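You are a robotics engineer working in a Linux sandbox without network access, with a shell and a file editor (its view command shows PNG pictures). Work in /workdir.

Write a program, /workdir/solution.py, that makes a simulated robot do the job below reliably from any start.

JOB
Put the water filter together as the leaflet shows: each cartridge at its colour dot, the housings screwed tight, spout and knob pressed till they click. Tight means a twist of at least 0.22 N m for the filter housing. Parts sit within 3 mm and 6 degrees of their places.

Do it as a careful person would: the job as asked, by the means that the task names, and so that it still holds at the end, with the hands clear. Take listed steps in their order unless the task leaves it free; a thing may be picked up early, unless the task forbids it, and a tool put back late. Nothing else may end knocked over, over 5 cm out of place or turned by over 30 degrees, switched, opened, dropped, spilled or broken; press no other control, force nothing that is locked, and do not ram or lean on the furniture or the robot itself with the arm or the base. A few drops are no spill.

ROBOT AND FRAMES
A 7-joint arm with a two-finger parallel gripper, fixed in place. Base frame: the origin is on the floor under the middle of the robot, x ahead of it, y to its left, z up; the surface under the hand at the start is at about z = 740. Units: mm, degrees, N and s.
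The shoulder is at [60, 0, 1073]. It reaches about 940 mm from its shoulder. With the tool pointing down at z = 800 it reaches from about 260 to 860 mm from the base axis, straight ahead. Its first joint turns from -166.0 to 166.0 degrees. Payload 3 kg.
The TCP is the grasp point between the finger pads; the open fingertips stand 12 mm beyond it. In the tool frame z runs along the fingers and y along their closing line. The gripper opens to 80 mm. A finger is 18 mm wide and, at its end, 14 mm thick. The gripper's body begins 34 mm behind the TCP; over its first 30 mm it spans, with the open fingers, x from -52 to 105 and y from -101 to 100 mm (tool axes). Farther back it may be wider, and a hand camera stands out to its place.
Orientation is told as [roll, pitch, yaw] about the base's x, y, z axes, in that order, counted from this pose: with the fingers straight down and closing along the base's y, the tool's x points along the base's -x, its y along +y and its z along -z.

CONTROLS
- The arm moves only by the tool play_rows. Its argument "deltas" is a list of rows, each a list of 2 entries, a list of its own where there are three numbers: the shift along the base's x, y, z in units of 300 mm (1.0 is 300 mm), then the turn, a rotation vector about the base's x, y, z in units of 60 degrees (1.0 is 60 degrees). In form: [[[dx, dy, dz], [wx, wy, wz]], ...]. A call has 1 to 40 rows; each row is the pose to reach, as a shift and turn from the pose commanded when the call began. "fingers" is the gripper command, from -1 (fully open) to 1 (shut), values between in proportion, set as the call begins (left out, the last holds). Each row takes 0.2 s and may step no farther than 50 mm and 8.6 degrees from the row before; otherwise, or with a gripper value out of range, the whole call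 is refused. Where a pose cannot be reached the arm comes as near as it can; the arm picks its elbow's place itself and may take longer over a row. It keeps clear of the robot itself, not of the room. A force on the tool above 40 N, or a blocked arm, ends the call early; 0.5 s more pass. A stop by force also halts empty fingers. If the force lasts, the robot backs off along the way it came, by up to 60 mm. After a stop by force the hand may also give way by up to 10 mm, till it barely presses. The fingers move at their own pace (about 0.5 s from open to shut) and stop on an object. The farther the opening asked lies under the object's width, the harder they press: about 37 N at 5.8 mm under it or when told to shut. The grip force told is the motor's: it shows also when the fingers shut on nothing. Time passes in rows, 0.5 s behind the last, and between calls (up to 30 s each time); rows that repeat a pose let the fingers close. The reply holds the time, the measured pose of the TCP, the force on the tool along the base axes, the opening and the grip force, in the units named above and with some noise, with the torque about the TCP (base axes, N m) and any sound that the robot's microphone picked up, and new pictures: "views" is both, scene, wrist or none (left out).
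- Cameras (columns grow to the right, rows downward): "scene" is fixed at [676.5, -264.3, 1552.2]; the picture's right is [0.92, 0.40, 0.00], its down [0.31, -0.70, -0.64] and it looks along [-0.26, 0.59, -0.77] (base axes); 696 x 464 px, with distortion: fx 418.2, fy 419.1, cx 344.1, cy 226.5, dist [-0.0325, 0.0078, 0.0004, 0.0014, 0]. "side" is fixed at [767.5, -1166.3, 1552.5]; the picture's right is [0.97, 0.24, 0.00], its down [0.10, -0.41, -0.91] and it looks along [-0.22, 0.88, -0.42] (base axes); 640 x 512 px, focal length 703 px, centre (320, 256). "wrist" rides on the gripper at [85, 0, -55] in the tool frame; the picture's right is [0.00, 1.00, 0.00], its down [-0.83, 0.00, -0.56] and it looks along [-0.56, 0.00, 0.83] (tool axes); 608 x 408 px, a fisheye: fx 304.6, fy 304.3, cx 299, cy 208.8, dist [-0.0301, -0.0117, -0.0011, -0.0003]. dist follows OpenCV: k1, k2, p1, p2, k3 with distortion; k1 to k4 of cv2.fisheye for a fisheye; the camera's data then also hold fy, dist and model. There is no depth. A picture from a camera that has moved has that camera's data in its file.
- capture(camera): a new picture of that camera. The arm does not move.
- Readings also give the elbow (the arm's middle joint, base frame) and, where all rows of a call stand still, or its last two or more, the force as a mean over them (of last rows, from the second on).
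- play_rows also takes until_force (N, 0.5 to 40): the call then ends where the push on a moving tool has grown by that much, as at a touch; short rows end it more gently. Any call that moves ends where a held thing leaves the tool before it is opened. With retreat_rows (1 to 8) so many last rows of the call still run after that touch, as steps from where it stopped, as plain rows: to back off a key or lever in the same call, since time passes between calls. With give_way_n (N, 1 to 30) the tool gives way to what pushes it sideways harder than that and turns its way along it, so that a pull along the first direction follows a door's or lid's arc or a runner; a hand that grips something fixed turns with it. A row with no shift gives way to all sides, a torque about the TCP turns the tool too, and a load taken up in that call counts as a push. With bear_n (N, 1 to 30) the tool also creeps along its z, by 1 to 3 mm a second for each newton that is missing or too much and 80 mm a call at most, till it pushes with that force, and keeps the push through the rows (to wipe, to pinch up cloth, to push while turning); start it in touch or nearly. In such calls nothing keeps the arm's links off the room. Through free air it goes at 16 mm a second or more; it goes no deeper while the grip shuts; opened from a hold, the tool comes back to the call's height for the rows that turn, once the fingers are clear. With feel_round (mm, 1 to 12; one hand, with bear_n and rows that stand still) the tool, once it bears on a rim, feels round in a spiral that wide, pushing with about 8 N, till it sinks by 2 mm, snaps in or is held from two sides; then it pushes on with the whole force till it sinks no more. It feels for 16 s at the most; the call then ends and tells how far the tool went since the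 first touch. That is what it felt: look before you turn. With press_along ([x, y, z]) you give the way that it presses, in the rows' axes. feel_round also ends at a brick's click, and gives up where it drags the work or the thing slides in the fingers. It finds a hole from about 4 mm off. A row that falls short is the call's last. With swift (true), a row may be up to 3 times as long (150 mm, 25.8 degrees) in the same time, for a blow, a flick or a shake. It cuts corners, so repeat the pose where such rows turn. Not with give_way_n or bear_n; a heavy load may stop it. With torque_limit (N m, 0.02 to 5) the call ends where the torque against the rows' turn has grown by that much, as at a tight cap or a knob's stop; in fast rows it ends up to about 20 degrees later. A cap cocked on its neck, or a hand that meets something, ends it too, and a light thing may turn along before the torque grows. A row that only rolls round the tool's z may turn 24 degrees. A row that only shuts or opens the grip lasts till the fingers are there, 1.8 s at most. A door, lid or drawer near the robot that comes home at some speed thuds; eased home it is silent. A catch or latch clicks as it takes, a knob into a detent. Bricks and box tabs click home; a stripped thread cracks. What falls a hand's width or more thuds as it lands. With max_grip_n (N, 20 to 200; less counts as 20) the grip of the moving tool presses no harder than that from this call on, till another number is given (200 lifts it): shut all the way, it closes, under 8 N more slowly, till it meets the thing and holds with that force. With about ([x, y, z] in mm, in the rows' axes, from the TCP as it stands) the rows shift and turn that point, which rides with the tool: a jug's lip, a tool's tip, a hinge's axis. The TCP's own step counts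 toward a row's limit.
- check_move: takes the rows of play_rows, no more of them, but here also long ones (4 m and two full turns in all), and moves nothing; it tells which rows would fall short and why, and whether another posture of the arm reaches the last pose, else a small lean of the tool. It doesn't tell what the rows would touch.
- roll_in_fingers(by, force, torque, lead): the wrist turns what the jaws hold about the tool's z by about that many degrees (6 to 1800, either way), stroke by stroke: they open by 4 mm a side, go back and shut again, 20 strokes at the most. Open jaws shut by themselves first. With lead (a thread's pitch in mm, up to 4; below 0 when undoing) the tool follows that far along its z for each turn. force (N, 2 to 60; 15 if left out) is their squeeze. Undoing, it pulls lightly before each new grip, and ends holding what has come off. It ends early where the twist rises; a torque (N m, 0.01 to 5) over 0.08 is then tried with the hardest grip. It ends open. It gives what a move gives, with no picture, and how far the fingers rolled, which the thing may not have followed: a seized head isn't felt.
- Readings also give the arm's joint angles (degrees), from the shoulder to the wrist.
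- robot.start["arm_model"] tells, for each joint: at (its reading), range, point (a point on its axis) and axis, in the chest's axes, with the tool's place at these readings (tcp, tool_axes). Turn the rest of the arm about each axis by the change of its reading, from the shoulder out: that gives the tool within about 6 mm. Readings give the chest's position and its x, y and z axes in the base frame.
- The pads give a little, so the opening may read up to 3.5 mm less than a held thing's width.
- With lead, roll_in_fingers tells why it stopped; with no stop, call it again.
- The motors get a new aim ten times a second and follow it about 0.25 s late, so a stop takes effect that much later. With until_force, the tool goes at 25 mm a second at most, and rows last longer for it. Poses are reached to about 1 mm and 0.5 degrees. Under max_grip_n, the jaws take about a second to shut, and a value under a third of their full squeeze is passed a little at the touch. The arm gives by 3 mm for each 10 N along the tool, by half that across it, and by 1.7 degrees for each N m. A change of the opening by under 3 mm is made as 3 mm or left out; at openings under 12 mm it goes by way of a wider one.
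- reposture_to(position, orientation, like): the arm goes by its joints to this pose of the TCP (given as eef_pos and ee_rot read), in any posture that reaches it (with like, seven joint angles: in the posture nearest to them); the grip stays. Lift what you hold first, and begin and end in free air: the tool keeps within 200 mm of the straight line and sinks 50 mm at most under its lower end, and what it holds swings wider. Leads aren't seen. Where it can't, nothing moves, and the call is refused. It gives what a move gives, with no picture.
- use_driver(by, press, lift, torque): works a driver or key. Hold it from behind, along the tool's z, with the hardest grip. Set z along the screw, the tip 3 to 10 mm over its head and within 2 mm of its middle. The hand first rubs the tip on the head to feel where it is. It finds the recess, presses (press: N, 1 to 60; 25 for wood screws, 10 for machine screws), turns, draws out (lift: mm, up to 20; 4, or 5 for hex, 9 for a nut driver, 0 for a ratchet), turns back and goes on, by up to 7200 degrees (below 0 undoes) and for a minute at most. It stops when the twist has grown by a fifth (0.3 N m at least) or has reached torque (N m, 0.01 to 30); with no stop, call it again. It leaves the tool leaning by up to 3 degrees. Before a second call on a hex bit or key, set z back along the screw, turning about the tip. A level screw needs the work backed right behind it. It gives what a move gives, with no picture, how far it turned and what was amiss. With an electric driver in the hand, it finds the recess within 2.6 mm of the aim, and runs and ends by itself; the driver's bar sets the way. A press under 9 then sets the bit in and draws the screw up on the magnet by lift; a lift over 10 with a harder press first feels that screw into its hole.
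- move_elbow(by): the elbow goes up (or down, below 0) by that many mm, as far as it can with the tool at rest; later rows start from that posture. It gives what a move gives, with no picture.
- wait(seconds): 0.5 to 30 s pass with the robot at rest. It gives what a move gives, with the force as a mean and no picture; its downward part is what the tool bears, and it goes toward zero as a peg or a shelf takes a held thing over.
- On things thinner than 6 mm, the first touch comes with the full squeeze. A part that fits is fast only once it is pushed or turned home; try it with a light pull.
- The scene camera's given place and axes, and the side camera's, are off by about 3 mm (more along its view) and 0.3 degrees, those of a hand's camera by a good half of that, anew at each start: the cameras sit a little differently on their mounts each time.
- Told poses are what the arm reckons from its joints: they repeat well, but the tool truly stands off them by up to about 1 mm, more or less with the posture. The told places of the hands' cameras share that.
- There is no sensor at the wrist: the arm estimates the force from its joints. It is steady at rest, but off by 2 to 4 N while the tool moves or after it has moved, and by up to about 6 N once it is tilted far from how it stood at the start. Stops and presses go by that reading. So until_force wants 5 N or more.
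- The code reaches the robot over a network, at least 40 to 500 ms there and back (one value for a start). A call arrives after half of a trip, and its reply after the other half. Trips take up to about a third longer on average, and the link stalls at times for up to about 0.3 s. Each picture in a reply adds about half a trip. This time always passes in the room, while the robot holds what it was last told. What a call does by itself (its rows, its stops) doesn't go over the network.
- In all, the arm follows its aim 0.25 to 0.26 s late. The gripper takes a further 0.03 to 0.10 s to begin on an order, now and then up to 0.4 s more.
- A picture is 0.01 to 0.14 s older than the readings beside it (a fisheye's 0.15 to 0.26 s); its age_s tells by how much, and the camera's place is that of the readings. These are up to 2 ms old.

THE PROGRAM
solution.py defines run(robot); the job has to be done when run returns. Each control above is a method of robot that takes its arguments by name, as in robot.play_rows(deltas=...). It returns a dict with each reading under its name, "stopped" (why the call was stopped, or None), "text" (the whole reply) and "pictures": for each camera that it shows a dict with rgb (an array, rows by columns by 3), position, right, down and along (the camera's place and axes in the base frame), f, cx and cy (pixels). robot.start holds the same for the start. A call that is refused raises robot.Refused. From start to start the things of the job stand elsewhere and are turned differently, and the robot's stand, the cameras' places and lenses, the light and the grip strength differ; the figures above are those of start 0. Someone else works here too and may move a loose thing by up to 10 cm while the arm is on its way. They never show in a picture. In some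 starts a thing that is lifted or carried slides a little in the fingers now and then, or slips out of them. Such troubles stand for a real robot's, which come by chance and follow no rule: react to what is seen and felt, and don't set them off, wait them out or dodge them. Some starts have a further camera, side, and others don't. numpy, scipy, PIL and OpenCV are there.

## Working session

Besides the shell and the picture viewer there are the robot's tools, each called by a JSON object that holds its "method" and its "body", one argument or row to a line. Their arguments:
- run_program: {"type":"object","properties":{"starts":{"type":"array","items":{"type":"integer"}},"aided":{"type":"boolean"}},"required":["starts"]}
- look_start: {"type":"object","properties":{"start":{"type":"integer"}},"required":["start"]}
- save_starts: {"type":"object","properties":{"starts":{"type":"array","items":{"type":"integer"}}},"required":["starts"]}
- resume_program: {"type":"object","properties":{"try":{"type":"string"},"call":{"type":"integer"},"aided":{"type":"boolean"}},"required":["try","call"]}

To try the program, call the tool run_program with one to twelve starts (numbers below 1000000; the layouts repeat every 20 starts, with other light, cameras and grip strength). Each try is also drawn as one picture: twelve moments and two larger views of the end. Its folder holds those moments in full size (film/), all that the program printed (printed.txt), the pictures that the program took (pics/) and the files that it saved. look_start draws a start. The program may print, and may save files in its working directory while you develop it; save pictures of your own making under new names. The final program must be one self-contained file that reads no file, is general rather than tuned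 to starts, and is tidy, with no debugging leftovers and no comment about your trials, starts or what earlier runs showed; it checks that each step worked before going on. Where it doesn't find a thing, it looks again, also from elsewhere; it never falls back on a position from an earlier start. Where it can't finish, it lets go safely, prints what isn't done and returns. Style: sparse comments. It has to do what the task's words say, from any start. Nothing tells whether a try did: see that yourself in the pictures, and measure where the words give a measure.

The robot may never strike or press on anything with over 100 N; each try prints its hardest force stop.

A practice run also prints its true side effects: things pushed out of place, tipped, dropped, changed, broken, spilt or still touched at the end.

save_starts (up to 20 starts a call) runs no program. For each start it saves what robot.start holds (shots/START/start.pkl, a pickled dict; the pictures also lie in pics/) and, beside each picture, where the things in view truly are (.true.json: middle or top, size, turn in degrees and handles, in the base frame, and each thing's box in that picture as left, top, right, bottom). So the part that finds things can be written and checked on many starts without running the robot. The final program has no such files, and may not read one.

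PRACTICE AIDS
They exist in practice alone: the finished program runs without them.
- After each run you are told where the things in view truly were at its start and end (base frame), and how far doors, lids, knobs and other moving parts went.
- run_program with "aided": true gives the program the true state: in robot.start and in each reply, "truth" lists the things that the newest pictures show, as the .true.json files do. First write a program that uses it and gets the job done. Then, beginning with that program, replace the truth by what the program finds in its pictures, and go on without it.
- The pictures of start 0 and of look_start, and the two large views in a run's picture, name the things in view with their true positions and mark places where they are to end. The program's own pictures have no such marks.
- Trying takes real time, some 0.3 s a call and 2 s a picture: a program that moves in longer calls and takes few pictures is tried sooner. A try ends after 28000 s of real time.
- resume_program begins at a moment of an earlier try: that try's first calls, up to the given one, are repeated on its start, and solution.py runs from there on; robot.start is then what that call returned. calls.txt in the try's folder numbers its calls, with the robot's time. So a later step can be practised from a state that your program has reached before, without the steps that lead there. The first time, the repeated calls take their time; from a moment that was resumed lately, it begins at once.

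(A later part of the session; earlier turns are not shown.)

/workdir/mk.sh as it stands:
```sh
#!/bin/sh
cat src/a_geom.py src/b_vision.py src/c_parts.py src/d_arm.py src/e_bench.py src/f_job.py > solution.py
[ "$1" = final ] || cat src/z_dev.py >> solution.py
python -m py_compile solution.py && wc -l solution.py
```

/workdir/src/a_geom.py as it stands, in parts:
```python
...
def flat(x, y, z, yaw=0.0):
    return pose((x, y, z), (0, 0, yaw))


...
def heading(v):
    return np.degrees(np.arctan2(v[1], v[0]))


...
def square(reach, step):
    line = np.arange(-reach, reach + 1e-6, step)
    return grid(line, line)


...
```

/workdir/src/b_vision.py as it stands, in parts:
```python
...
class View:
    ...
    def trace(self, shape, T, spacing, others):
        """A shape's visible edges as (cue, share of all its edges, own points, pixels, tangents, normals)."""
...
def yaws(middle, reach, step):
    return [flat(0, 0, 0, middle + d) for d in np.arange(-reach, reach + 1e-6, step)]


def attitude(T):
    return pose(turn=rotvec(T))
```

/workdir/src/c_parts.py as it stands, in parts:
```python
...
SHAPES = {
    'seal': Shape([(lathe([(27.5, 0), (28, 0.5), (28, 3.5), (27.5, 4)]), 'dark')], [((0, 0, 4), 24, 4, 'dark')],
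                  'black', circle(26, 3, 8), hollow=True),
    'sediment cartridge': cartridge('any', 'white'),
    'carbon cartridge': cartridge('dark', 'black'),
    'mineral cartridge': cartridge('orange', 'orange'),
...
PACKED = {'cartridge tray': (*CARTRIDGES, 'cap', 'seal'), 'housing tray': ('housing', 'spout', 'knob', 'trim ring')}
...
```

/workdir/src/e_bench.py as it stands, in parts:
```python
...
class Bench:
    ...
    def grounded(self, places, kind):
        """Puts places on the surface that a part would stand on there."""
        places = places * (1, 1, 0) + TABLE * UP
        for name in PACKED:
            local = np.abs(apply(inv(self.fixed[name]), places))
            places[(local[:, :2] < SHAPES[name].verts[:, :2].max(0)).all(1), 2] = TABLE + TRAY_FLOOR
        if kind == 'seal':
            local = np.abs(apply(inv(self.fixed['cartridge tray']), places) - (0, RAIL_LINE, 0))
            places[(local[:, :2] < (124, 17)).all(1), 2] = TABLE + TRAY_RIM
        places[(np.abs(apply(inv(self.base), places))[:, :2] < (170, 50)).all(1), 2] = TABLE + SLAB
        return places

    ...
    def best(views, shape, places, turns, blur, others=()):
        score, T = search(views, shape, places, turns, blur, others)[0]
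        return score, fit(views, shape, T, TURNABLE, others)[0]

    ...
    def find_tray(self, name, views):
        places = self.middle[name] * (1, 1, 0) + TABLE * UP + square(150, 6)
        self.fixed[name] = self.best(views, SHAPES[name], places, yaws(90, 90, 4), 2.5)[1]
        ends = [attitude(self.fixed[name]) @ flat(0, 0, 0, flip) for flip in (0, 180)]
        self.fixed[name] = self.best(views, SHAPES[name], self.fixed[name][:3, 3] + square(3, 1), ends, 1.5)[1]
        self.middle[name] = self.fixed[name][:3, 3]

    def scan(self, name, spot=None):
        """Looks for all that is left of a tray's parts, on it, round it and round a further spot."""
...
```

{"method": "run_program", "body": {
  "starts": [17],
  "aided": true
}}

```text
start 17: the program ran to its end; ended at 121 s after 39 calls; force stops 0; side effects: none; picture: runs/021_start17/film.png
truly, at the start (base frame, mm): water filter base middle [423.0, -31.0, 767.0], turned -78.0 degrees; housing seal middle [306.0, 264.0, 754.0], turned -6.0 degrees; sediment cartridge middle [501.0, 370.0, 794.0], turned -6.0 degrees; cartridge cap middle [358.0, 325.0, 750.0], turned -6.0 degrees; housing seal middle [397.0, 255.0, 754.0], turned -6.0 degrees; carbon cartridge middle [318.0, 388.0, 794.0], turned -6.0 degrees; cartridge cap middle [450.0, 316.0, 750.0], turned -6.0 degrees; housing seal middle [489.0, 245.0, 754.0], turned -6.0 degrees; mineral cartridge middle [410.0, 379.0, 794.0], turned -6.0 degrees; cartridge cap middle [518.0, 309.0, 750.0], turned -6.0 degrees; spout trim ring middle [290.0, -385.0, 750.0], turned 0.0 degrees; filter housing middle [303.0, -292.0, 805.0], turned 0.0 degrees; filter housing middle [395.0, -292.0, 805.0], turned 0.0 degrees;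 filter housing middle [487.0, -292.0, 805.0], turned 0.0 degrees; swivel spout middle [476.0, -390.0, 828.0], turned -90.0 degrees; valve knob middle [355.0, -385.0, 753.0], turned 0.0 degrees
truly, at the end (base frame, mm): water filter base middle [423.0, -31.0, 767.0], turned -78.0 degrees; housing seal middle [306.0, 264.0, 754.0], turned -6.0 degrees; sediment cartridge middle [501.0, 370.0, 794.0], turned -6.0 degrees; cartridge cap middle [358.0, 325.0, 750.0], turned -6.0 degrees; housing seal middle [397.0, 255.0, 754.0], turned -6.0 degrees; carbon cartridge middle [318.0, 388.0, 794.0], turned -6.0 degrees; cartridge cap middle [450.0, 316.0, 750.0], turned -6.0 degrees; housing seal middle [489.0, 245.0, 754.0], turned -6.0 degrees; mineral cartridge middle [410.0, 379.0, 794.0], turned -6.0 degrees; cartridge cap middle [518.0, 309.0, 750.0], turned -6.0 degrees; spout trim ring middle [290.0, -385.0, 750.0], turned 0.0 degrees; filter housing middle [303.0, -292.0, 805.0], turned 0.0 degrees; filter housing middle [395.0, -292.0, 805.0], turned 0.0 degrees; filter housing middle [487.0, -292.0, 805.0], turned 0.0 degrees; swivel spout middle [476.0, -390.0, 828.0], turned -90.0 degrees; valve knob middle [355.0, -385.0, 753.0], turned 0.0 degrees
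Not finished: the hand met something on the way down
cpu 32 looks 16
```

```bash
cd /workdir; cat runs/021_start17/trace.txt | tail -n +8 | cut -c1-260 | grep -v '^   fit.*sup 0.[0-3]'
```

```text
   search cap 0.99 [450.0 315.0 744.0|0.0 0.0 0]
   search housing 0.77 [485.0 -295.0 744.0|0.0 0.0 0]
>> find_base cpu 1
8 16.2 9  g80 [441.3, 9.7, 1075.0] [-0.1, 19.8, 1.2] F [-0.5, 0.2, -0.8] M 0.01 gap 80.0 0.2 j7 -1.9
9 LOOK 3 [441.4, 9.5, 1075.0] [-0.1, 19.8, 1.2]
   search base 0.92 [410.7 -38.8 740.0|0.0 0.0 -77]
   fit base [412.8 -35.4 740.0|0.0 0.0 -78] moved [-2.9 2.9 0.0|0.0 0.0 -1] sup 0.90 err [-2.3, -2.7, 0.0] tilt 0
>> calibrate cpu 3
10 23.0 19   [408.7, -15.2, 1000.4] [0.1, 0.2, 102.0] F [-0.8, 0.2, 0.1] M 0.07 gap 80.0 0.1 j7 -98.2
11 LOOK 4 [408.7, -15.3, 1000.4] [0.1, 0.2, 102.0]
12 27.4 15   [369.2, -24.3, 999.7] [-0.1, -0.2, 11.8] F [-0.5, 1.6, -0.2] M 0.06 gap 80.0 0.1 j7 -20.0
13 LOOK 5 [369.2, -24.2, 999.7] [-0.1, -0.2, 11.9]
14 31.7 15   [409.3, -16.0, 999.8] [0.1, 0.0, -78.2] F [-2.1, 0.4, -1.5] M 0.04 gap 80.0 0.1 j7 61.5
15 LOOK 6 [409.3, -16.1, 999.8] [0.2, 0.0, -78.2]
16 38.3 10 {'until': 8}  [408.4, -15.6, 875.7] [0.2, 0.0, -78.2] F [-0.9, 0.7, -0.4] M -0.02 gap 80.0 0.0 j7 65.3
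17 LOOK 7 [408.4, -15.6, 875.7] [0.2, 0.0, -78.2]
18 42.6 15   [369.8, -23.9, 874.8] [-0.1, 0.0, 12.1] F [0.2, -0.7, -1.0] M 0.04 gap 80.0 0.1 j7 -22.4
19 LOOK 8 [369.9, -23.9, 874.8] [-0.1, 0.0, 12.1]
20 46.9 15   [408.7, -16.4, 874.8] [0.0, -0.1, 101.8] F [-0.3, 0.1, -0.4] M -0.07 gap 80.0 0.1 j7 -104.0
21 LOOK 9 [408.7, -16.4, 874.8] [0.0, -0.1, 101.8]
   mount [-1.31  1.39  0.14 -0.12 -0.11 -0.26] [414.8 -32.1 740.0|0.0 0.0 -78] err [-0.4, 0.5, 0.0] tilt 0 ('sediment cartridge', 'carbon cartridge', 'mineral cartridge')
   search leaflet 0.80 [616.9 -98.8 740.0|0.0 0.0 -87]
   fit leaflet [618.3 -95.8 740.0|0.0 0.0 -86] moved [-3.0 1.5 0.0|0.0 0.0 1] sup 0.80 
   search cartridge tray 0.35 [401.3 307.3 740.0|0.0 0.0 176]
   search cartridge tray 0.61 [400.8 306.3 740.0|0.0 0.0 -6]
   fit cartridge tray [402.9 305.9 740.0|0.0 0.0 -6] moved [2.1 -0.2 0.0|0.0 0.0 0] sup 0.55 
   search housing tray 0.84 [396.0 -337.0 740.0|0.0 0.0 180]
   fit housing tray [396.0 -338.4 740.0|0.0 0.0 -180] moved [-0.0 1.4 0.0|0.0 0.0 0] sup 0.42 
   search housing tray 0.75 [394.0 -337.4 740.0|0.0 0.0 -180]
   fit housing tray [396.0 -338.4 740.0|0.0 0.0 -180] moved [-1.9 1.0 0.0|0.0 0.0 0] sup 0.42 
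>> scan cartridge tray cpu 15
22 62.1 9   [408.5, -16.1, 1070.2] [0.0, 0.0, 101.8] F [-1.0, -0.4, -1.0] M -0.12 gap 80.0 0.1 j7 -104.7
23 65.4 14  g80 [421.2, 322.7, 1074.6] [0.0, 20.0, 41.7] F [-1.1, -1.0, -0.9] M -0.01 gap 80.0 0.0 j7 1.0
24 LOOK 10 [421.3, 322.5, 1074.6] [0.0, 20.0, 41.8]
25 69.8 15  g80 [387.0, 324.6, 1075.5] [0.0, 20.0, 131.8] F [0.9, -0.2, -1.6] M -0.07 gap 80.0 0.1 j7 -80.5
26 LOOK 11 [387.1, 324.6, 1075.5] [0.0, 20.0, 131.8]
   search cartridge tray 0.30 [390.9 221.9 740.0|0.0 0.0 172]
   search cartridge tray 0.29 [389.3 223.1 740.0|0.0 0.0 172]
   search sediment cartridge 0.93 [504.0 372.0 740.0|0.0 0.0 0]
   fit sediment cartridge [502.4 371.3 740.1|0.0 0.0 0] moved [-1.6 -0.7 0.1|0.0 0.0 0] sup 0.99 err [1.4, 1.3, -3.9] tilt 0
   fit sediment cartridge [316.4 266.3 744.0|0.0 0.0 0] moved [1.4 -0.7 0.0|0.0 0.0 0] sup 0.63 err [-184.6, -103.7, 0.0] tilt 0
   FOUND sediment cartridge ['err [1.4, 1.3, -3.9] tilt 0']
   search carbon cartridge 0.99 [318.0 390.0 740.0|0.0 0.0 0]
   fit carbon cartridge [317.5 390.0 740.1|0.0 0.0 0] moved [-0.5 0.0 0.1|0.0 0.0 0] sup 0.99 err [-0.5, 2.0, -3.9] tilt 0
   fit carbon cartridge [478.8 244.7 744.0|0.0 0.0 0] moved [1.8 1.7 0.0|0.0 0.0 0] sup 0.55 err [160.8, -143.3, 0.0] tilt 0
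   FOUND carbon cartridge ['err [-0.5, 2.0, -3.9] tilt 0']
   search mineral cartridge 0.99 [411.0 381.0 740.0|0.0 0.0 0]
   fit mineral cartridge [410.0 380.5 740.1|0.0 0.0 0] moved [-1.0 -0.5 0.1|0.0 0.0 0] sup 1.00 err [-0.0, 1.5, -3.9] tilt 0
   FOUND mineral cartridge ['err [-0.0, 1.5, -3.9] tilt 0']
   search cap 0.99 [450.0 315.0 744.0|0.0 0.0 0]
   fit cap [450.0 316.3 744.0|0.0 0.0 0] moved [0.0 1.3 -0.0|0.0 0.0 0] sup 1.00 err [0.0, 0.3, 0.1] tilt 0
   fit cap [519.5 309.5 744.0|0.0 0.0 0] moved [0.5 0.5 -0.0|0.0 0.0 0] sup 0.96 err [1.5, 0.5, 0.1] tilt 0
   fit cap [358.1 325.5 744.0|0.0 0.0 0] moved [1.1 -1.5 -0.0|0.0 0.0 0] sup 0.99 err [0.1, 0.5, 0.1] tilt 0
   FOUND cap ['err [0.0, 0.3, 0.1] tilt 0', 'err [0.1, 0.5, 0.1] tilt 0', 'err [1.5, 0.5, 0.1] tilt 0']
   search seal 0.97 [489.0 246.0 752.0|0.0 0.0 0]
   fit seal [489.3 246.1 751.9|0.0 0.0 0] moved [0.3 0.1 -0.1|0.0 0.0 0] sup 0.90 err [0.3, 1.1, -0.1] tilt 0
   fit seal [304.5 264.0 744.1|0.0 0.0 0] moved [-1.5 0.0 0.1|0.0 0.0 0] sup 0.94 err [-1.5, 0.0, -7.9] tilt 0
   fit seal [397.7 255.1 751.9|0.0 0.0 0] moved [-1.3 0.1 -0.1|0.0 0.0 0] sup 0.92 err [0.7, 0.1, -0.1] tilt 0
   FOUND seal ['err [-1.5, 0.0, -7.9] tilt 0', 'err [0.3, 1.1, -0.1] tilt 0', 'err [0.7, 0.1, -0.1] tilt 0']
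>> scan housing tray cpu 23
27 81.3 14  g80 [400.3, -30.6, 1075.1] [0.1, 19.9, 39.5] F [-1.1, -0.7, -1.5] M -0.01 gap 80.0 0.2 j7 -43.2
28 84.5 13  g80 [413.4, -356.0, 1075.2] [-0.2, 20.2, -45.4] F [-0.5, 0.1, -0.1] M -0.02 gap 80.0 0.1 j7 0.4
29 LOOK 12 [413.4, -356.0, 1075.1] [-0.2, 20.2, -45.3]
30 88.8 15  g80 [414.2, -320.7, 1075.2] [0.2, 20.1, 45.0] F [-1.2, -2.1, -1.1] M -0.04 gap 80.0 0.2 j7 -71.1
31 LOOK 13 [414.2, -320.8, 1075.1] [0.2, 20.1, 44.9]
   search housing tray 0.75 [396.0 -338.4 740.0|0.0 0.0 0]
   search housing tray 0.73 [393.1 -339.7 740.0|0.0 0.0 -179]
   search housing 0.82 [303.0 -294.0 744.0|0.0 0.0 0]
   fit housing [302.6 -292.1 743.9|0.0 0.0 0] moved [-0.4 1.9 -0.1|0.0 0.0 0] sup 0.75 err [-0.4, -0.1, 0.2] tilt 0
   fit housing [487.3 -291.5 743.9|0.0 0.0 0] moved [-1.7 -0.5 -0.1|0.0 0.0 0] sup 0.76 err [0.3, 0.5, 0.1] tilt 0
   fit housing [395.0 -291.9 743.9|0.0 0.0 0] moved [-1.0 -0.9 -0.1|0.0 0.0 0] sup 0.84 err [0.0, 0.1, 0.1] tilt 0
   FOUND housing ['err [0.0, 0.1, 0.1] tilt 0', 'err [-0.4, -0.1, 0.2] tilt 0', 'err [0.3, 0.5, 0.1] tilt 0']
   search spout 0.41 [500.9 -389.9 746.0|0.0 0.0 180]
   fit spout [500.3 -390.0 746.0|0.0 0.0 -180] moved [0.6 0.1 0.0|0.0 0.0 0] sup 0.65 err [0.8, 0.0, 0.0] tilt 0
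   FOUND spout ['err [0.8, 0.0, 0.0] tilt 0']
   search knob 0.99 [354.0 -384.0 744.0|0.0 0.0 0]
   fit knob [354.2 -384.1 744.0|0.0 0.0 0] moved [0.2 -0.1 -0.0|0.0 0.0 0] sup 0.57 err [-0.8, 0.9, 0.5] tilt 0
   FOUND knob ['err [-0.8, 0.9, 0.5] tilt 0']
   search trim ring 0.95 [357.0 -384.0 744.0|0.0 0.0 0]
   fit trim ring [357.4 -384.7 744.0|0.0 0.0 0] moved [0.4 -0.7 0.0|0.0 0.0 0] sup 0.89 err [67.4, 0.3, 0.0] tilt 0
   fit trim ring [533.9 -385.3 744.0|0.0 0.0 0] moved [-0.1 1.7 -0.0|0.0 0.0 0] sup 0.40 err [243.9, -0.3, -0.0] tilt 0
   fit trim ring [508.5 -155.7 740.0|0.0 0.0 0] moved [-1.5 0.3 -0.0|0.0 0.0 0] sup 0.55 err [218.5, 229.3, -4.0] tilt 0
   fit trim ring [290.4 -384.6 744.0|0.0 0.0 0] moved [-0.6 -0.6 -0.0|0.0 0.0 0] sup 1.00 err [0.4, 0.4, -0.0] tilt 0
   fit trim ring [508.7 -178.7 740.0|0.0 0.0 0] moved [-1.3 1.3 0.0|0.0 0.0 0] sup 0.72 err [218.7, 206.3, -4.0] tilt 0
   FOUND trim ring ['err [0.4, 0.4, -0.0] tilt 0']
>> install seal (-125.0, 0.0) cpu 31
>> pick seal cpu 31
32 102.3 16  g80 [299.8, 238.6, 999.7] [0.0, -0.3, -10.2] F [-1.5, 0.0, 0.5] M -0.07 gap 80.0 0.0 j7 29.4
33 LOOK 14 [299.9, 238.6, 999.8] [0.0, -0.3, -10.2]
   search seal 0.98 [308.0 264.5 744.1|0.0 0.0 0]
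   fit seal [307.9 264.7 744.2|0.0 0.0 0] moved [-0.1 0.2 0.1|0.0 0.0 0] sup 0.87 err [1.9, 0.7, -7.8] tilt 0
   search seal 0.98 [488.3 246.6 751.9|0.0 0.0 0]
   fit seal [489.0 246.5 751.9|0.0 0.0 0] moved [0.7 -0.1 -0.0|0.0 0.0 0] sup 0.94 err [-0.0, 1.5, -0.1] tilt 0
   search seal 0.99 [396.7 255.6 751.9|0.0 0.0 0]
   fit seal [397.2 255.5 751.9|0.0 0.0 0] moved [0.5 -0.1 -0.0|0.0 0.0 0] sup 0.97 err [0.2, 0.5, -0.1] tilt 0
   search carbon cartridge 0.99 [319.5 390.5 740.1|0.0 0.0 0]
   fit carbon cartridge [319.4 391.0 740.2|0.0 0.0 0] moved [-0.1 0.5 0.1|0.0 0.0 0] sup 1.00 err [1.4, 3.0, -3.8] tilt 0
   search mineral cartridge 0.99 [412.0 382.5 740.1|0.0 0.0 0]
   fit mineral cartridge [412.5 381.9 740.2|0.0 0.0 0] moved [0.6 -0.5 0.1|0.0 0.0 0] sup 1.00 err [2.5, 2.9, -3.8] tilt 0
   search cap 0.99 [450.5 316.8 744.0|0.0 0.0 0]
   fit cap [450.2 316.6 744.0|0.0 0.0 0] moved [-0.3 -0.2 -0.0|0.0 0.0 0] sup 0.77 err [0.2, 0.6, 0.1] tilt 0
   search cap 0.99 [358.6 326.0 744.0|0.0 0.0 0]
   fit cap [358.2 326.1 743.9|0.0 0.0 0] moved [-0.4 0.1 -0.0|0.0 0.0 0] sup 0.89 err [0.2, 1.1, 0.0] tilt 0
34 112.4 14 {'until': 8} g16 [300.0, 238.0, 791.8] [-0.1, 0.2, -9.8] F [-0.1, -0.5, -0.4] M 0.11 gap 16.2 0.1 j7 86.4
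35 LOOK 15 [300.0, 237.9, 791.9] [-0.2, 0.2, -9.8]
   search seal 0.81 [309.8 265.8 744.1|0.0 0.0 0]
36 114.8 3 {'until': 8}  [305.9, 240.4, 772.1] [-0.1, 0.2, -9.8] F [-0.3, 0.0, -0.2] M -0.01 gap 16.2 0.1 j7 94.6
37 116.3 7 {'until': 8}  [306.1, 239.9, 764.6] [0.2, 0.0, -10.2] F [-1.1, -0.8, 0.5] M -0.1 gap 16.2 0.0 j7 98.7 STOP stopped in row 5: the force on the tool changed by as much as was asked; the commanded pos
38 117.5 6 {'until': 8}  [306.1, 240.0, 764.6] [0.2, 0.0, -10.2] F [-0.7, -1.1, 0.4] M 0.01 gap 16.2 0.0 j7 98.6 STOP stopped in row 3: the force on the tool changed by as much as was asked; the commanded pos
!! trouble in pick the hand met something on the way down
!! trouble in install the hand met something on the way down
39 121.0 12   [305.4, 239.8, 1049.6] [-0.1, -0.2, -10.1] F [-1.6, 0.6, -1.3] M -0.06 gap 16.2 0.2 j7 30.4
```

```bash
cd /workdir; python - <<'E'
import re
p='src/e_bench.py';s=open(p).read()
s=s.replace('''        self.fixed[name] = self.best(views, SHAPES[name], places, yaws(90, 90, 4), 2.5)[1]
        ends = [attitude(self.fixed[name]) @ flat(0, 0, 0, flip) for flip in (0, 180)]
        self.fixed[name] = self.best(views, SHAPES[name], self.fixed[name][:3, 3] + square(3, 1), ends, 1.5)[1]
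        self.middle[name] = self.fixed[name][:3, 3]
''','''        turns = yaws(heading(self.fixed[name][:, 0]), 32, 4) if name in self.fixed else yaws(0, 178, 4)
        self.fixed[name] = self.best(views, SHAPES[name], places, turns, 3)[1]
        self.middle[name] = self.fixed[name][:3, 3]
''')
s=s.replace('''        for name in PACKED:
            self.find_tray(name, views)
        for name in PACKED:
            self.scan(name)
''','''        for name in PACKED:
            self.find_tray(name, views)
        for name in reversed(PACKED):
            self.scan(name)
''')
open(p,'w').write(s)
E
./mk.sh; cat > tmp/tr.sh <<'E'
#!/bin/sh
# tr.sh RUN from-pattern to-pattern
awk -v a="$2" -v b="$3" '$0 ~ a {f=1} f && b!="" && $0 ~ b {exit} f' runs/$1/trace.txt | cut -c1-${4:-230}
E
chmod +x tmp/tr.sh
```

```text
1048 solution.py
```

{"method": "run_program", "body": {
  "starts": [17],
  "aided": true
}}

```text
start 17: the program ran to its end; ended at 1106 s after 492 calls; force stops 4, the hardest at 49 N; side effects: none; picture: runs/022_start17/film.png
truly, at the start (base frame, mm): water filter base middle [423.0, -31.0, 767.0], turned -78.0 degrees; housing seal middle [306.0, 264.0, 754.0], turned -6.0 degrees; sediment cartridge middle [501.0, 370.0, 794.0], turned -6.0 degrees; cartridge cap middle [358.0, 325.0, 750.0], turned -6.0 degrees; housing seal middle [397.0, 255.0, 754.0], turned -6.0 degrees; carbon cartridge middle [318.0, 388.0, 794.0], turned -6.0 degrees; cartridge cap middle [450.0, 316.0, 750.0], turned -6.0 degrees; housing seal middle [489.0, 245.0, 754.0], turned -6.0 degrees; mineral cartridge middle [410.0, 379.0, 794.0], turned -6.0 degrees; cartridge cap middle [518.0, 309.0, 750.0], turned -6.0 degrees; spout trim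 ring middle [290.0, -385.0, 750.0], turned 0.0 degrees; filter housing middle [303.0, -292.0, 805.0], turned 0.0 degrees; filter housing middle [395.0, -292.0, 805.0], turned 0.0 degrees; filter housing middle [487.0, -292.0, 805.0], turned 0.0 degrees; swivel spout middle [476.0, -390.0, 828.0], turned -90.0 degrees; valve knob middle [355.0, -385.0, 753.0], turned 0.0 degrees
truly, at the end (base frame, mm): water filter base middle [425.0, -28.0, 767.0], turned -79.0 degrees; housing seal middle [394.0, 94.0, 772.0], turned -54.0 degrees; sediment cartridge middle [395.0, 93.0, 820.0], turned -28.0 degrees; cartridge cap middle [411.0, 5.0, 867.0], turned -82.0 degrees; housing seal middle [410.0, 5.0, 772.0], turned -95.0 degrees; carbon cartridge middle [411.0, 5.0, 820.0], turned -76.0 degrees; cartridge cap middle [395.0, 93.0, 867.0], turned -46.0 degrees; housing seal middle [428.0, -84.0, 772.0], turned -93.0 degrees; mineral cartridge middle [428.0, -84.0, 822.0], turned -79.0 degrees; cartridge cap middle [428.0, -85.0, 869.0], turned -40.0 degrees; spout trim ring middle [290.0, -385.0, 750.0], turned 0.0 degrees; filter housing middle [394.0, 93.0, 835.0], turned 58.0 degrees; filter housing middle [410.0, 5.0, 835.0], turned -7.0 degrees; filter housing middle [427.0, -84.0, 835.0], turned 18.0 degrees; swivel spout middle [476.0, -390.0, 828.0], turned -90.0 degrees; valve knob middle [417.0, -175.0, 781.0], turned 89.0 degrees
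Not finished: the knob does not sit well in the fingers
cpu 55 looks 91
```

```bash
cd /workdir; tmp/tr.sh 022_start17 '>> install seal' '>> install seal .-35' | grep -v 'search\|fit \(cap\|carbon\|mineral\|sediment\)'; grep 'SEAT\|>> install\|!!\|STOP' runs/022_start17/trace.txt | cut -c1-250
```

```text
>> install seal (-125.0, 0.0) cpu 37
>> pick seal cpu 37
31 107.0 12  g80 [331.8, 261.7, 1000.5] [0.2, -0.1, 84.9] F [-1.1, -0.4, -0.3] M -0.03 gap 80.0 0.0 j7 -59.0
32 LOOK 14 [331.9, 261.8, 1000.7] [0.1, -0.1, 84.9]
   fit seal [397.3 255.6 751.9|0.0 0.0 0] moved [0.6 -0.1 -0.1|0.0 0.0 0] sup 0.92 err [0.3, 0.6, -0.1] tilt 0
   fit seal [488.8 246.7 751.9|0.0 0.0 0] moved [0.6 0.1 -0.0|0.0 0.0 0] sup 0.93 err [-0.2, 1.7, -0.1] tilt 0
   fit seal [305.8 264.7 751.9|0.0 0.0 0] moved [-0.9 -0.2 -0.1|0.0 0.0 0] sup 0.91 err [-0.2, 0.7, -0.1] tilt 0
33 116.9 14 {'until': 8} g16 [332.3, 261.8, 797.4] [0.1, -0.1, 84.9] F [-1.6, 1.1, 0.1] M -0.05 gap 16.2 0.1 j7 -15.5
34 LOOK 15 [332.2, 261.8, 797.4] [0.1, -0.1, 84.9]
   fit seal [305.7 264.0 751.8|0.0 0.0 0] moved [0.5 0.5 -0.1|0.0 0.0 0] sup 0.89 err [-0.3, 0.0, -0.2] tilt 0
35 119.2 2 {'until': 8}  [331.5, 262.4, 778.8] [0.1, -0.1, 84.9] F [-0.1, -0.8, 0.7] M 0.0 gap 16.2 0.0 j7 -9.4
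36 121.3 8 {'until': 8}  [331.3, 261.9, 763.4] [-0.3, 0.1, 85.4] F [-1.2, 0.2, -0.5] M 0.05 gap 16.2 0.1 j7 -4.3
37 122.3 2   [331.4, 261.7, 762.2] [0.2, -0.1, 84.9] F [-0.8, 0.3, -0.5] M 0.11 gap 16.2 0.2 j7 -4.8
38 124.2 6  g0 [331.9, 261.4, 762.4] [0.2, -0.1, 84.9] F [-1.5, 0.2, -0.7] M 0.03 gap 4.4 33.2 j7 -5.0
39 126.4 8   [331.7, 261.6, 787.2] [0.2, -0.1, 84.9] F [-1.2, 0.3, -0.7] M -0.12 gap 4.4 33.1 j7 -12.2
>> bring seal (-125.0, 0.0) cpu 38
40 129.1 10   [331.8, 262.1, 1000.7] [-0.1, 0.3, 84.9] F [-0.7, -0.5, -1.4] M -0.11 gap 4.4 32.7 j7 -60.5
41 131.6 10   [404.8, 68.2, 999.3] [0.2, -0.1, 37.0] F [-1.0, 1.4, 0.1] M -0.03 gap 4.4 33.1 j7 -42.4
42 LOOK 16 [404.6, 68.4, 999.4] [0.2, -0.1, 37.0]
   fit seal [388.6 88.1 989.3|0.6 0.1 37] moved [-1.2 -0.9 0.5|0.5 -0.3 0] sup 0.75 err [-0.4, 0.1, 0.3] tilt 0
   fit base [415.1 -31.8 740.0|0.0 0.0 -78] moved [-0.2 1.2 0.0|0.0 0.0 0] sup 0.94 err [-0.1, 0.8, 0.0] tilt 0
43 139.8 12 {'until': 8}  [404.7, 70.6, 834.2] [0.2, -1.0, 36.7] F [-0.1, -0.8, 0.3] M -0.03 gap 4.4 32.8 j7 -27.6
44 LOOK 17 [404.7, 70.7, 834.3] [0.2, -0.9, 36.7]
   fit seal [389.0 90.5 824.2|-0.0 -0.4 37] moved [0.1 -0.1 0.1|0.0 -0.0 0] sup 0.72 err [0.0, -0.5, 0.2] tilt 1
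   fit base [414.9 -32.2 740.0|0.0 0.0 -78] moved [-0.6 0.0 0.0|0.0 0.0 -1] sup 0.86 err [-0.2, 0.4, 0.0] tilt 0
>> insert seal cpu 38
45 142.8 3 {'until': 8}  [405.3, 70.4, 800.2] [0.0, -0.8, 36.7] F [-0.9, 0.2, 0.2] M -0.07 gap 4.4 32.5 j7 -4.5
46 143.7 2   [404.9, 69.7, 800.4] [-0.2, -0.3, 37.2] F [-1.2, 0.2, -0.6] M -0.1 gap 4.4 32.4 j7 -4.5
47 144.7 2   [404.2, 71.0, 800.4] [0.0, -0.8, 36.7] F [-1.0, -0.4, -1.0] M 0.01 gap 4.4 33.1 j7 -4.4
48 145.6 2   [404.3, 69.8, 800.3] [-0.2, -0.4, 37.0] F [-2.1, 0.1, -0.4] M 0.03 gap 4.4 33.0 j7 -4.5
49 147.3 7 {'until': 6}  [404.4, 70.3, 796.7] [-0.2, -0.4, 37.0] F [-1.8, -0.7, 0.8] M 0.06 gap 4.4 33.0 j7 -2.8 STOP stopped in row 5: the force on the tool changed by as much as was asked; the commanded pos
50 148.3 3 {'until': 6}  [404.4, 70.4, 796.8] [0.0, -0.7, 37.0] F [-1.9, -0.6, 0.5] M -0.04 gap 4.4 33.0 j7 -3.1 STOP stopped in row 2: the force on the tool changed by as much as was asked; the commanded pos
>> let_go seal cpu 38
51 149.8 3  g12.5 [404.7, 70.0, 796.8] [-0.1, -0.7, 37.0] F [-0.5, -3.0, -1.1] M -0.05 gap 12.2 0.1 j7 -3.0
>> push_down seal (-125.0, 0.0) cpu 38
52 150.8 2   [404.6, 70.2, 822.9] [0.0, -0.7, 37.0] F [0.1, 1.1, -2.0] M 0.09 gap 12.6 0.0 j7 -18.6
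53 152.7 7  g50 [389.0, 90.4, 822.9] [-0.2, -0.3, 12.0] F [-0.6, 0.0, -0.4] M -0.04 gap 49.6 0.0 j7 8.1
54 154.1 2 {'until': 8}  [389.3, 90.2, 807.6] [0.1, 0.1, 12.1] F [-0.5, -0.7, 1.0] M 0.03 gap 49.6 0.1 j7 18.6
55 155.0 2   [388.7, 89.4, 808.6] [0.1, 0.1, 12.1] F [-1.2, -0.6, -0.2] M -0.03 gap 49.6 0.0 j7 17.7
56 156.0 2   [389.2, 90.2, 807.6] [0.1, 0.1, 11.6] F [-1.1, -0.3, -0.1] M 0.02 gap 49.6 0.1 j7 19.0
57 156.9 2   [389.0, 90.3, 807.6] [-0.2, -0.3, 12.1] F [-0.9, -0.3, -0.7] M 0.04 gap 49.6 0.0 j7 20.2
58 158.9 7 {'bear_': 6}  [388.7, 90.2, 797.5] [-0.2, -0.5, 12.1] F [-1.7, 1.0, 5.6] M 0.0 gap 49.6 0.1 j7 26.6
59 160.8 7 {'bear_': 14}  [388.9, 90.2, 790.2] [-0.2, -0.4, 12.1] F [-2.6, -0.1, 8.1] M 0.04 gap 49.6 0.0 j7 30.3
60 162.8 7 {'bear_': 22}  [389.0, 90.5, 786.3] [-0.2, -0.5, 12.1] F [-3.8, 1.2, 21.5] M 0.04 gap 49.6 0.1 j7 32.1
61 164.1 4 {'bear_': 1}  [388.0, 89.6, 786.7] [-0.2, -0.3, 12.1] F [-1.9, -0.4, 1.7] M 0.01 gap 49.6 0.0 j7 31.4
>> inspect seal (-125.0, 0.0) cpu 38
62 165.3 3   [387.9, 89.8, 828.4] [-0.2, -0.3, 12.1] F [0.5, -0.2, -2.7] M -0.16 gap 49.6 0.0 j7 3.2
63 LOOK 18 [388.3, 89.8, 828.6] [-0.2, -0.3, 12.1]
   fit seal [389.3 91.3 770.5|-1.1 0.2 -168] moved [-2.1 -0.8 -1.5|1.0 -0.4 0] sup 0.66 err [0.3, 0.3, 0.5] tilt 0
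   SEAT seal [-0.7 -1.1 0.5|1.0 -0.4 0]
>> install seal (-125.0, 0.0) cpu 37
49 147.3 7 {'until': 6}  [404.4, 70.3, 796.7] [-0.2, -0.4, 37.0] F [-1.8, -0.7, 0.8] M 0.06 gap 4.4 33.0 j7 -2.8 STOP stopped in row 5: the force on the tool changed by as much as was asked; the commanded pos
50 148.3 3 {'until': 6}  [404.4, 70.4, 796.8] [0.0, -0.7, 37.0] F [-1.9, -0.6, 0.5] M -0.04 gap 4.4 33.0 j7 -3.1 STOP stopped in row 2: the force on the tool changed by as much as was asked; the commanded pos
   SEAT seal [-0.7 -1.1 0.5|1.0 -0.4 0]
>> install seal (-35.0, 0.0) cpu 38
85 215.2 7 {'until': 6}  [409.1, 27.0, 796.8] [0.2, -0.7, -3.7] F [-0.6, -0.1, 0.2] M -0.01 gap 4.4 33.3 j7 35.0 STOP stopped in row 7: the force on the tool changed by as much as was asked; the commanded pos
86 216.2 2 {'until': 6}  [409.1, 27.1, 796.8] [0.2, -0.7, -3.7] F [-0.9, -0.2, -0.1] M -0.05 gap 4.4 32.7 j7 34.9 STOP stopped in row 2: the force on the tool changed by as much as was asked; the commanded pos
96 229.1 7 {'bear_': 22}  [406.7, 2.3, 786.8] [-0.1, 0.0, 12.3] F [-1.4, 1.1, -0.3] M 0.02 gap 49.6 0.0 j7 19.3 STOP stopped in row 4: the force on the tool passed its limit at 49 N (the readings are from af stops so far: 1, the hardest at 49 N
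   SEAT seal [0.1 0.6 0.3|0.7 -0.1 0]
>> install seal (55.0, 0.0) cpu 40
115 275.5 7 {'until': 6}  [427.4, -61.0, 797.1] [-0.1, -0.5, -2.6] F [-0.4, 0.0, 0.1] M 0.06 gap 4.4 33.2 j7 25.1 STOP stopped in row 7: the force on the tool passed its limit at 48 N (the readings are from af stops so far: 2, the hardest at 49 N
116 276.5 3 {'until': 6}  [427.3, -61.3, 796.7] [-0.1, -0.5, -2.6] F [-1.3, -0.1, -0.4] M -0.04 gap 4.4 32.9 j7 25.3 STOP stopped in row 2: the force on the tool changed by as much as was asked; the commanded pos stops so far: 2, the hardest at 49 N
127 291.4 7 {'bear_': 29}  [426.4, -86.8, 786.9] [-0.3, -0.3, -17.6] F [-0.9, 0.9, -0.3] M -0.11 gap 50.4 0.0 j7 37.1 STOP stopped in row 2: the force on the tool passed its limit at 45 N (the readings are from af stops so far: 3, the hardest at 49 N
   SEAT seal [-0.9 0.5 0.3|1.2 -0.5 0]
>> install sediment cartridge (-125.0, 0.0) cpu 41
148 335.2 22 {'until': 7}  [388.0, 90.2, 865.3] [0.2, -0.5, 16.9] F [-0.6, 1.2, -0.4] M 0.01 gap 36.1 33.1 j7 -23.2 STOP stopped in row 17: the force on the tool changed by as much as was asked; the commanded po stops so far: 3, the hardest at 49 N
149 336.4 8 {'until': 7}  [388.0, 90.2, 865.3] [0.2, -0.5, 16.9] F [-0.6, 1.0, -0.1] M -0.04 gap 36.1 33.5 j7 -23.2 STOP stopped in row 4: the force on the tool changed by as much as was asked; the commanded pos stops so far: 3, the hardest at 49 N
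151 348.9 7 {'bear_': 10, 'feel_': 3}  [390.2, 88.2, 855.0] [1.0, -1.5, 17.7] F [-0.4, 0.2, -0.5] M -0.07 gap 35.9 31.6 j7 -23.7 STOP stopped in row 7: it sank and bears again, or is held from two sides; the commanded pose i stops so far: 3, the hard
152 350.2 6 {'until': 7}  [388.9, 88.8, 855.4] [0.7, -1.0, 17.3] F [-2.6, -1.2, -0.6] M 0.08 gap 35.7 31.6 j7 -22.5 STOP stopped in row 4: the force on the tool changed by as much as was asked; the commanded pos stops so far: 3, the hardest at 49 N
   SEAT sediment cartridge [-1.2 0.2 -0.3|-0.0 1.0 0]
>> install carbon cartridge (-35.0, 0.0) cpu 41
180 402.7 21 {'until': 7}  [408.1, 1.7, 863.8] [0.2, 0.4, -32.8] F [-0.8, 0.5, -1.6] M 0.03 gap 36.1 33.0 j7 21.9 STOP stopped in row 17: the force on the tool changed by as much as was asked; the commanded po stops so far: 3, the hardest at 49 N
181 404.2 9 {'until': 7}  [408.0, 2.0, 863.4] [0.3, 0.3, -33.3] F [-1.0, 0.6, -1.2] M 0.12 gap 36.1 33.2 j7 22.5 STOP stopped in row 5: the force on the tool changed by as much as was asked; the commanded pos stops so far: 3, the hardest at 49 N
183 409.1 7 {'bear_': 10, 'feel_': 3}  [409.2, 2.5, 855.6] [-0.1, 1.0, -33.2] F [-1.0, -1.0, 0.3] M 0.07 gap 36.1 33.0 j7 24.5 STOP stopped in row 7: it sank and bears again, or is held from two sides; the commanded pose i stops so far: 3, the hardes
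   SEAT carbon cartridge [-1.0 0.5 -0.5|0.3 -0.4 0]
>> install mineral cartridge (55.0, 0.0) cpu 42
210 461.4 21 {'until': 7}  [425.7, -85.3, 864.4] [0.1, -0.6, -32.8] F [0.0, 0.2, -0.1] M 0.09 gap 36.5 32.7 j7 16.0 STOP stopped in row 16: the force on the tool changed by as much as was asked; the commanded po stops so far: 3, the hardest at 49 N
211 462.8 9 {'until': 7}  [425.7, -85.3, 864.3] [0.1, -0.6, -32.8] F [0.0, 0.0, 0.2] M 0.12 gap 36.5 33.1 j7 16.1 STOP stopped in row 4: the force on the tool changed by as much as was asked; the commanded pos stops so far: 3, the hardest at 49 N
213 475.2 7 {'bear_': 10, 'feel_': 3}  [423.8, -87.8, 857.4] [1.8, -3.6, -36.4] F [-0.2, -0.3, 0.4] M 0.14 gap 35.7 30.9 j7 18.4 STOP stopped in row 7: it sank and bears again, or is held from two sides; the commanded pose i stops so far: 3, the hard
   SEAT mineral cartridge [-0.9 0.9 2.3|0.6 -0.4 0]
>> install cap (-125.0, 0.0) cpu 43
   SEAT cap [-0.8 1.7 0.7|0.2 0.2 -0]
>> install cap (-35.0, 0.0) cpu 45
   SEAT cap [-0.2 -0.1 1.0|0.9 0.0 -0]
>> install cap (55.0, 0.0) cpu 46
   SEAT cap [-0.7 2.7 2.7|-0.3 0.9 0]
>> install housing (-125.0, 0.0) cpu 47
357 785.2 33 {'bear_': 6, 'torqu': 0.32}  [395.5, 93.7, 882.2] [0.0, 0.3, 74.4] F [-1.2, 1.2, 0.0] M 0.16 gap 54.4 30.7 j7 -61.1 STOP stopped in row 15: the torque grew by the amount asked; the commanded pose is now the meas stops so far: 3, the hard
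358 785.9 4 {'bear_': 1}  [395.0, 93.7, 882.2] [0.1, 0.4, 74.3] F [-2.9, 0.3, 0.6] M -0.06 gap 54.6 32.0 j7 -61.0 STOP stopped in row 1: the force on the tool passed its limit at 40 N (the readings are from af stops so far: 4, the hardest at 49 N
   SEAT housing [-0.9 0.6 1.9|0.6 -0.0 0]
>> install housing (-35.0, 0.0) cpu 48
411 914.8 34 {'bear_': 6, 'torqu': 0.32}  [411.2, 4.9, 882.5] [-0.1, 0.0, 26.5] F [-0.1, 1.7, 3.6] M -0.07 gap 54.0 32.9 j7 -25.7 STOP stopped in row 20: the torque grew by the amount asked; the commanded pose is now the meas stops so far: 4, the har
   SEAT housing [0.4 -0.7 1.3|0.3 -0.0 0]
>> install housing (55.0, 0.0) cpu 49
433 964.9 34 {'until': 7}  [427.7, -84.0, 889.2] [0.0, 0.1, -39.1] F [-1.7, -2.2, -0.7] M 0.05 gap 54.4 32.2 j7 26.3 STOP stopped in row 34: the force on the tool changed by as much as was asked; the commanded po stops so far: 4, the hardest at 49 N
463 1040.4 35 {'bear_': 6, 'torqu': 0.32}  [429.5, -82.7, 882.2] [0.0, 0.1, 33.4] F [4.9, 2.6, -0.6] M 0.0 gap 54.4 31.7 j7 -43.9 STOP stopped in row 18: the torque grew by the amount asked; the commanded pose is now the meas stops so far: 4, the har
   SEAT housing [-0.4 -0.5 0.5|-0.1 0.2 0]
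>> install knob (143.1, -26.65) cpu 50
!! trouble in bring the knob does not sit well in the fingers
!! trouble in install the knob does not sit well in the fingers
```

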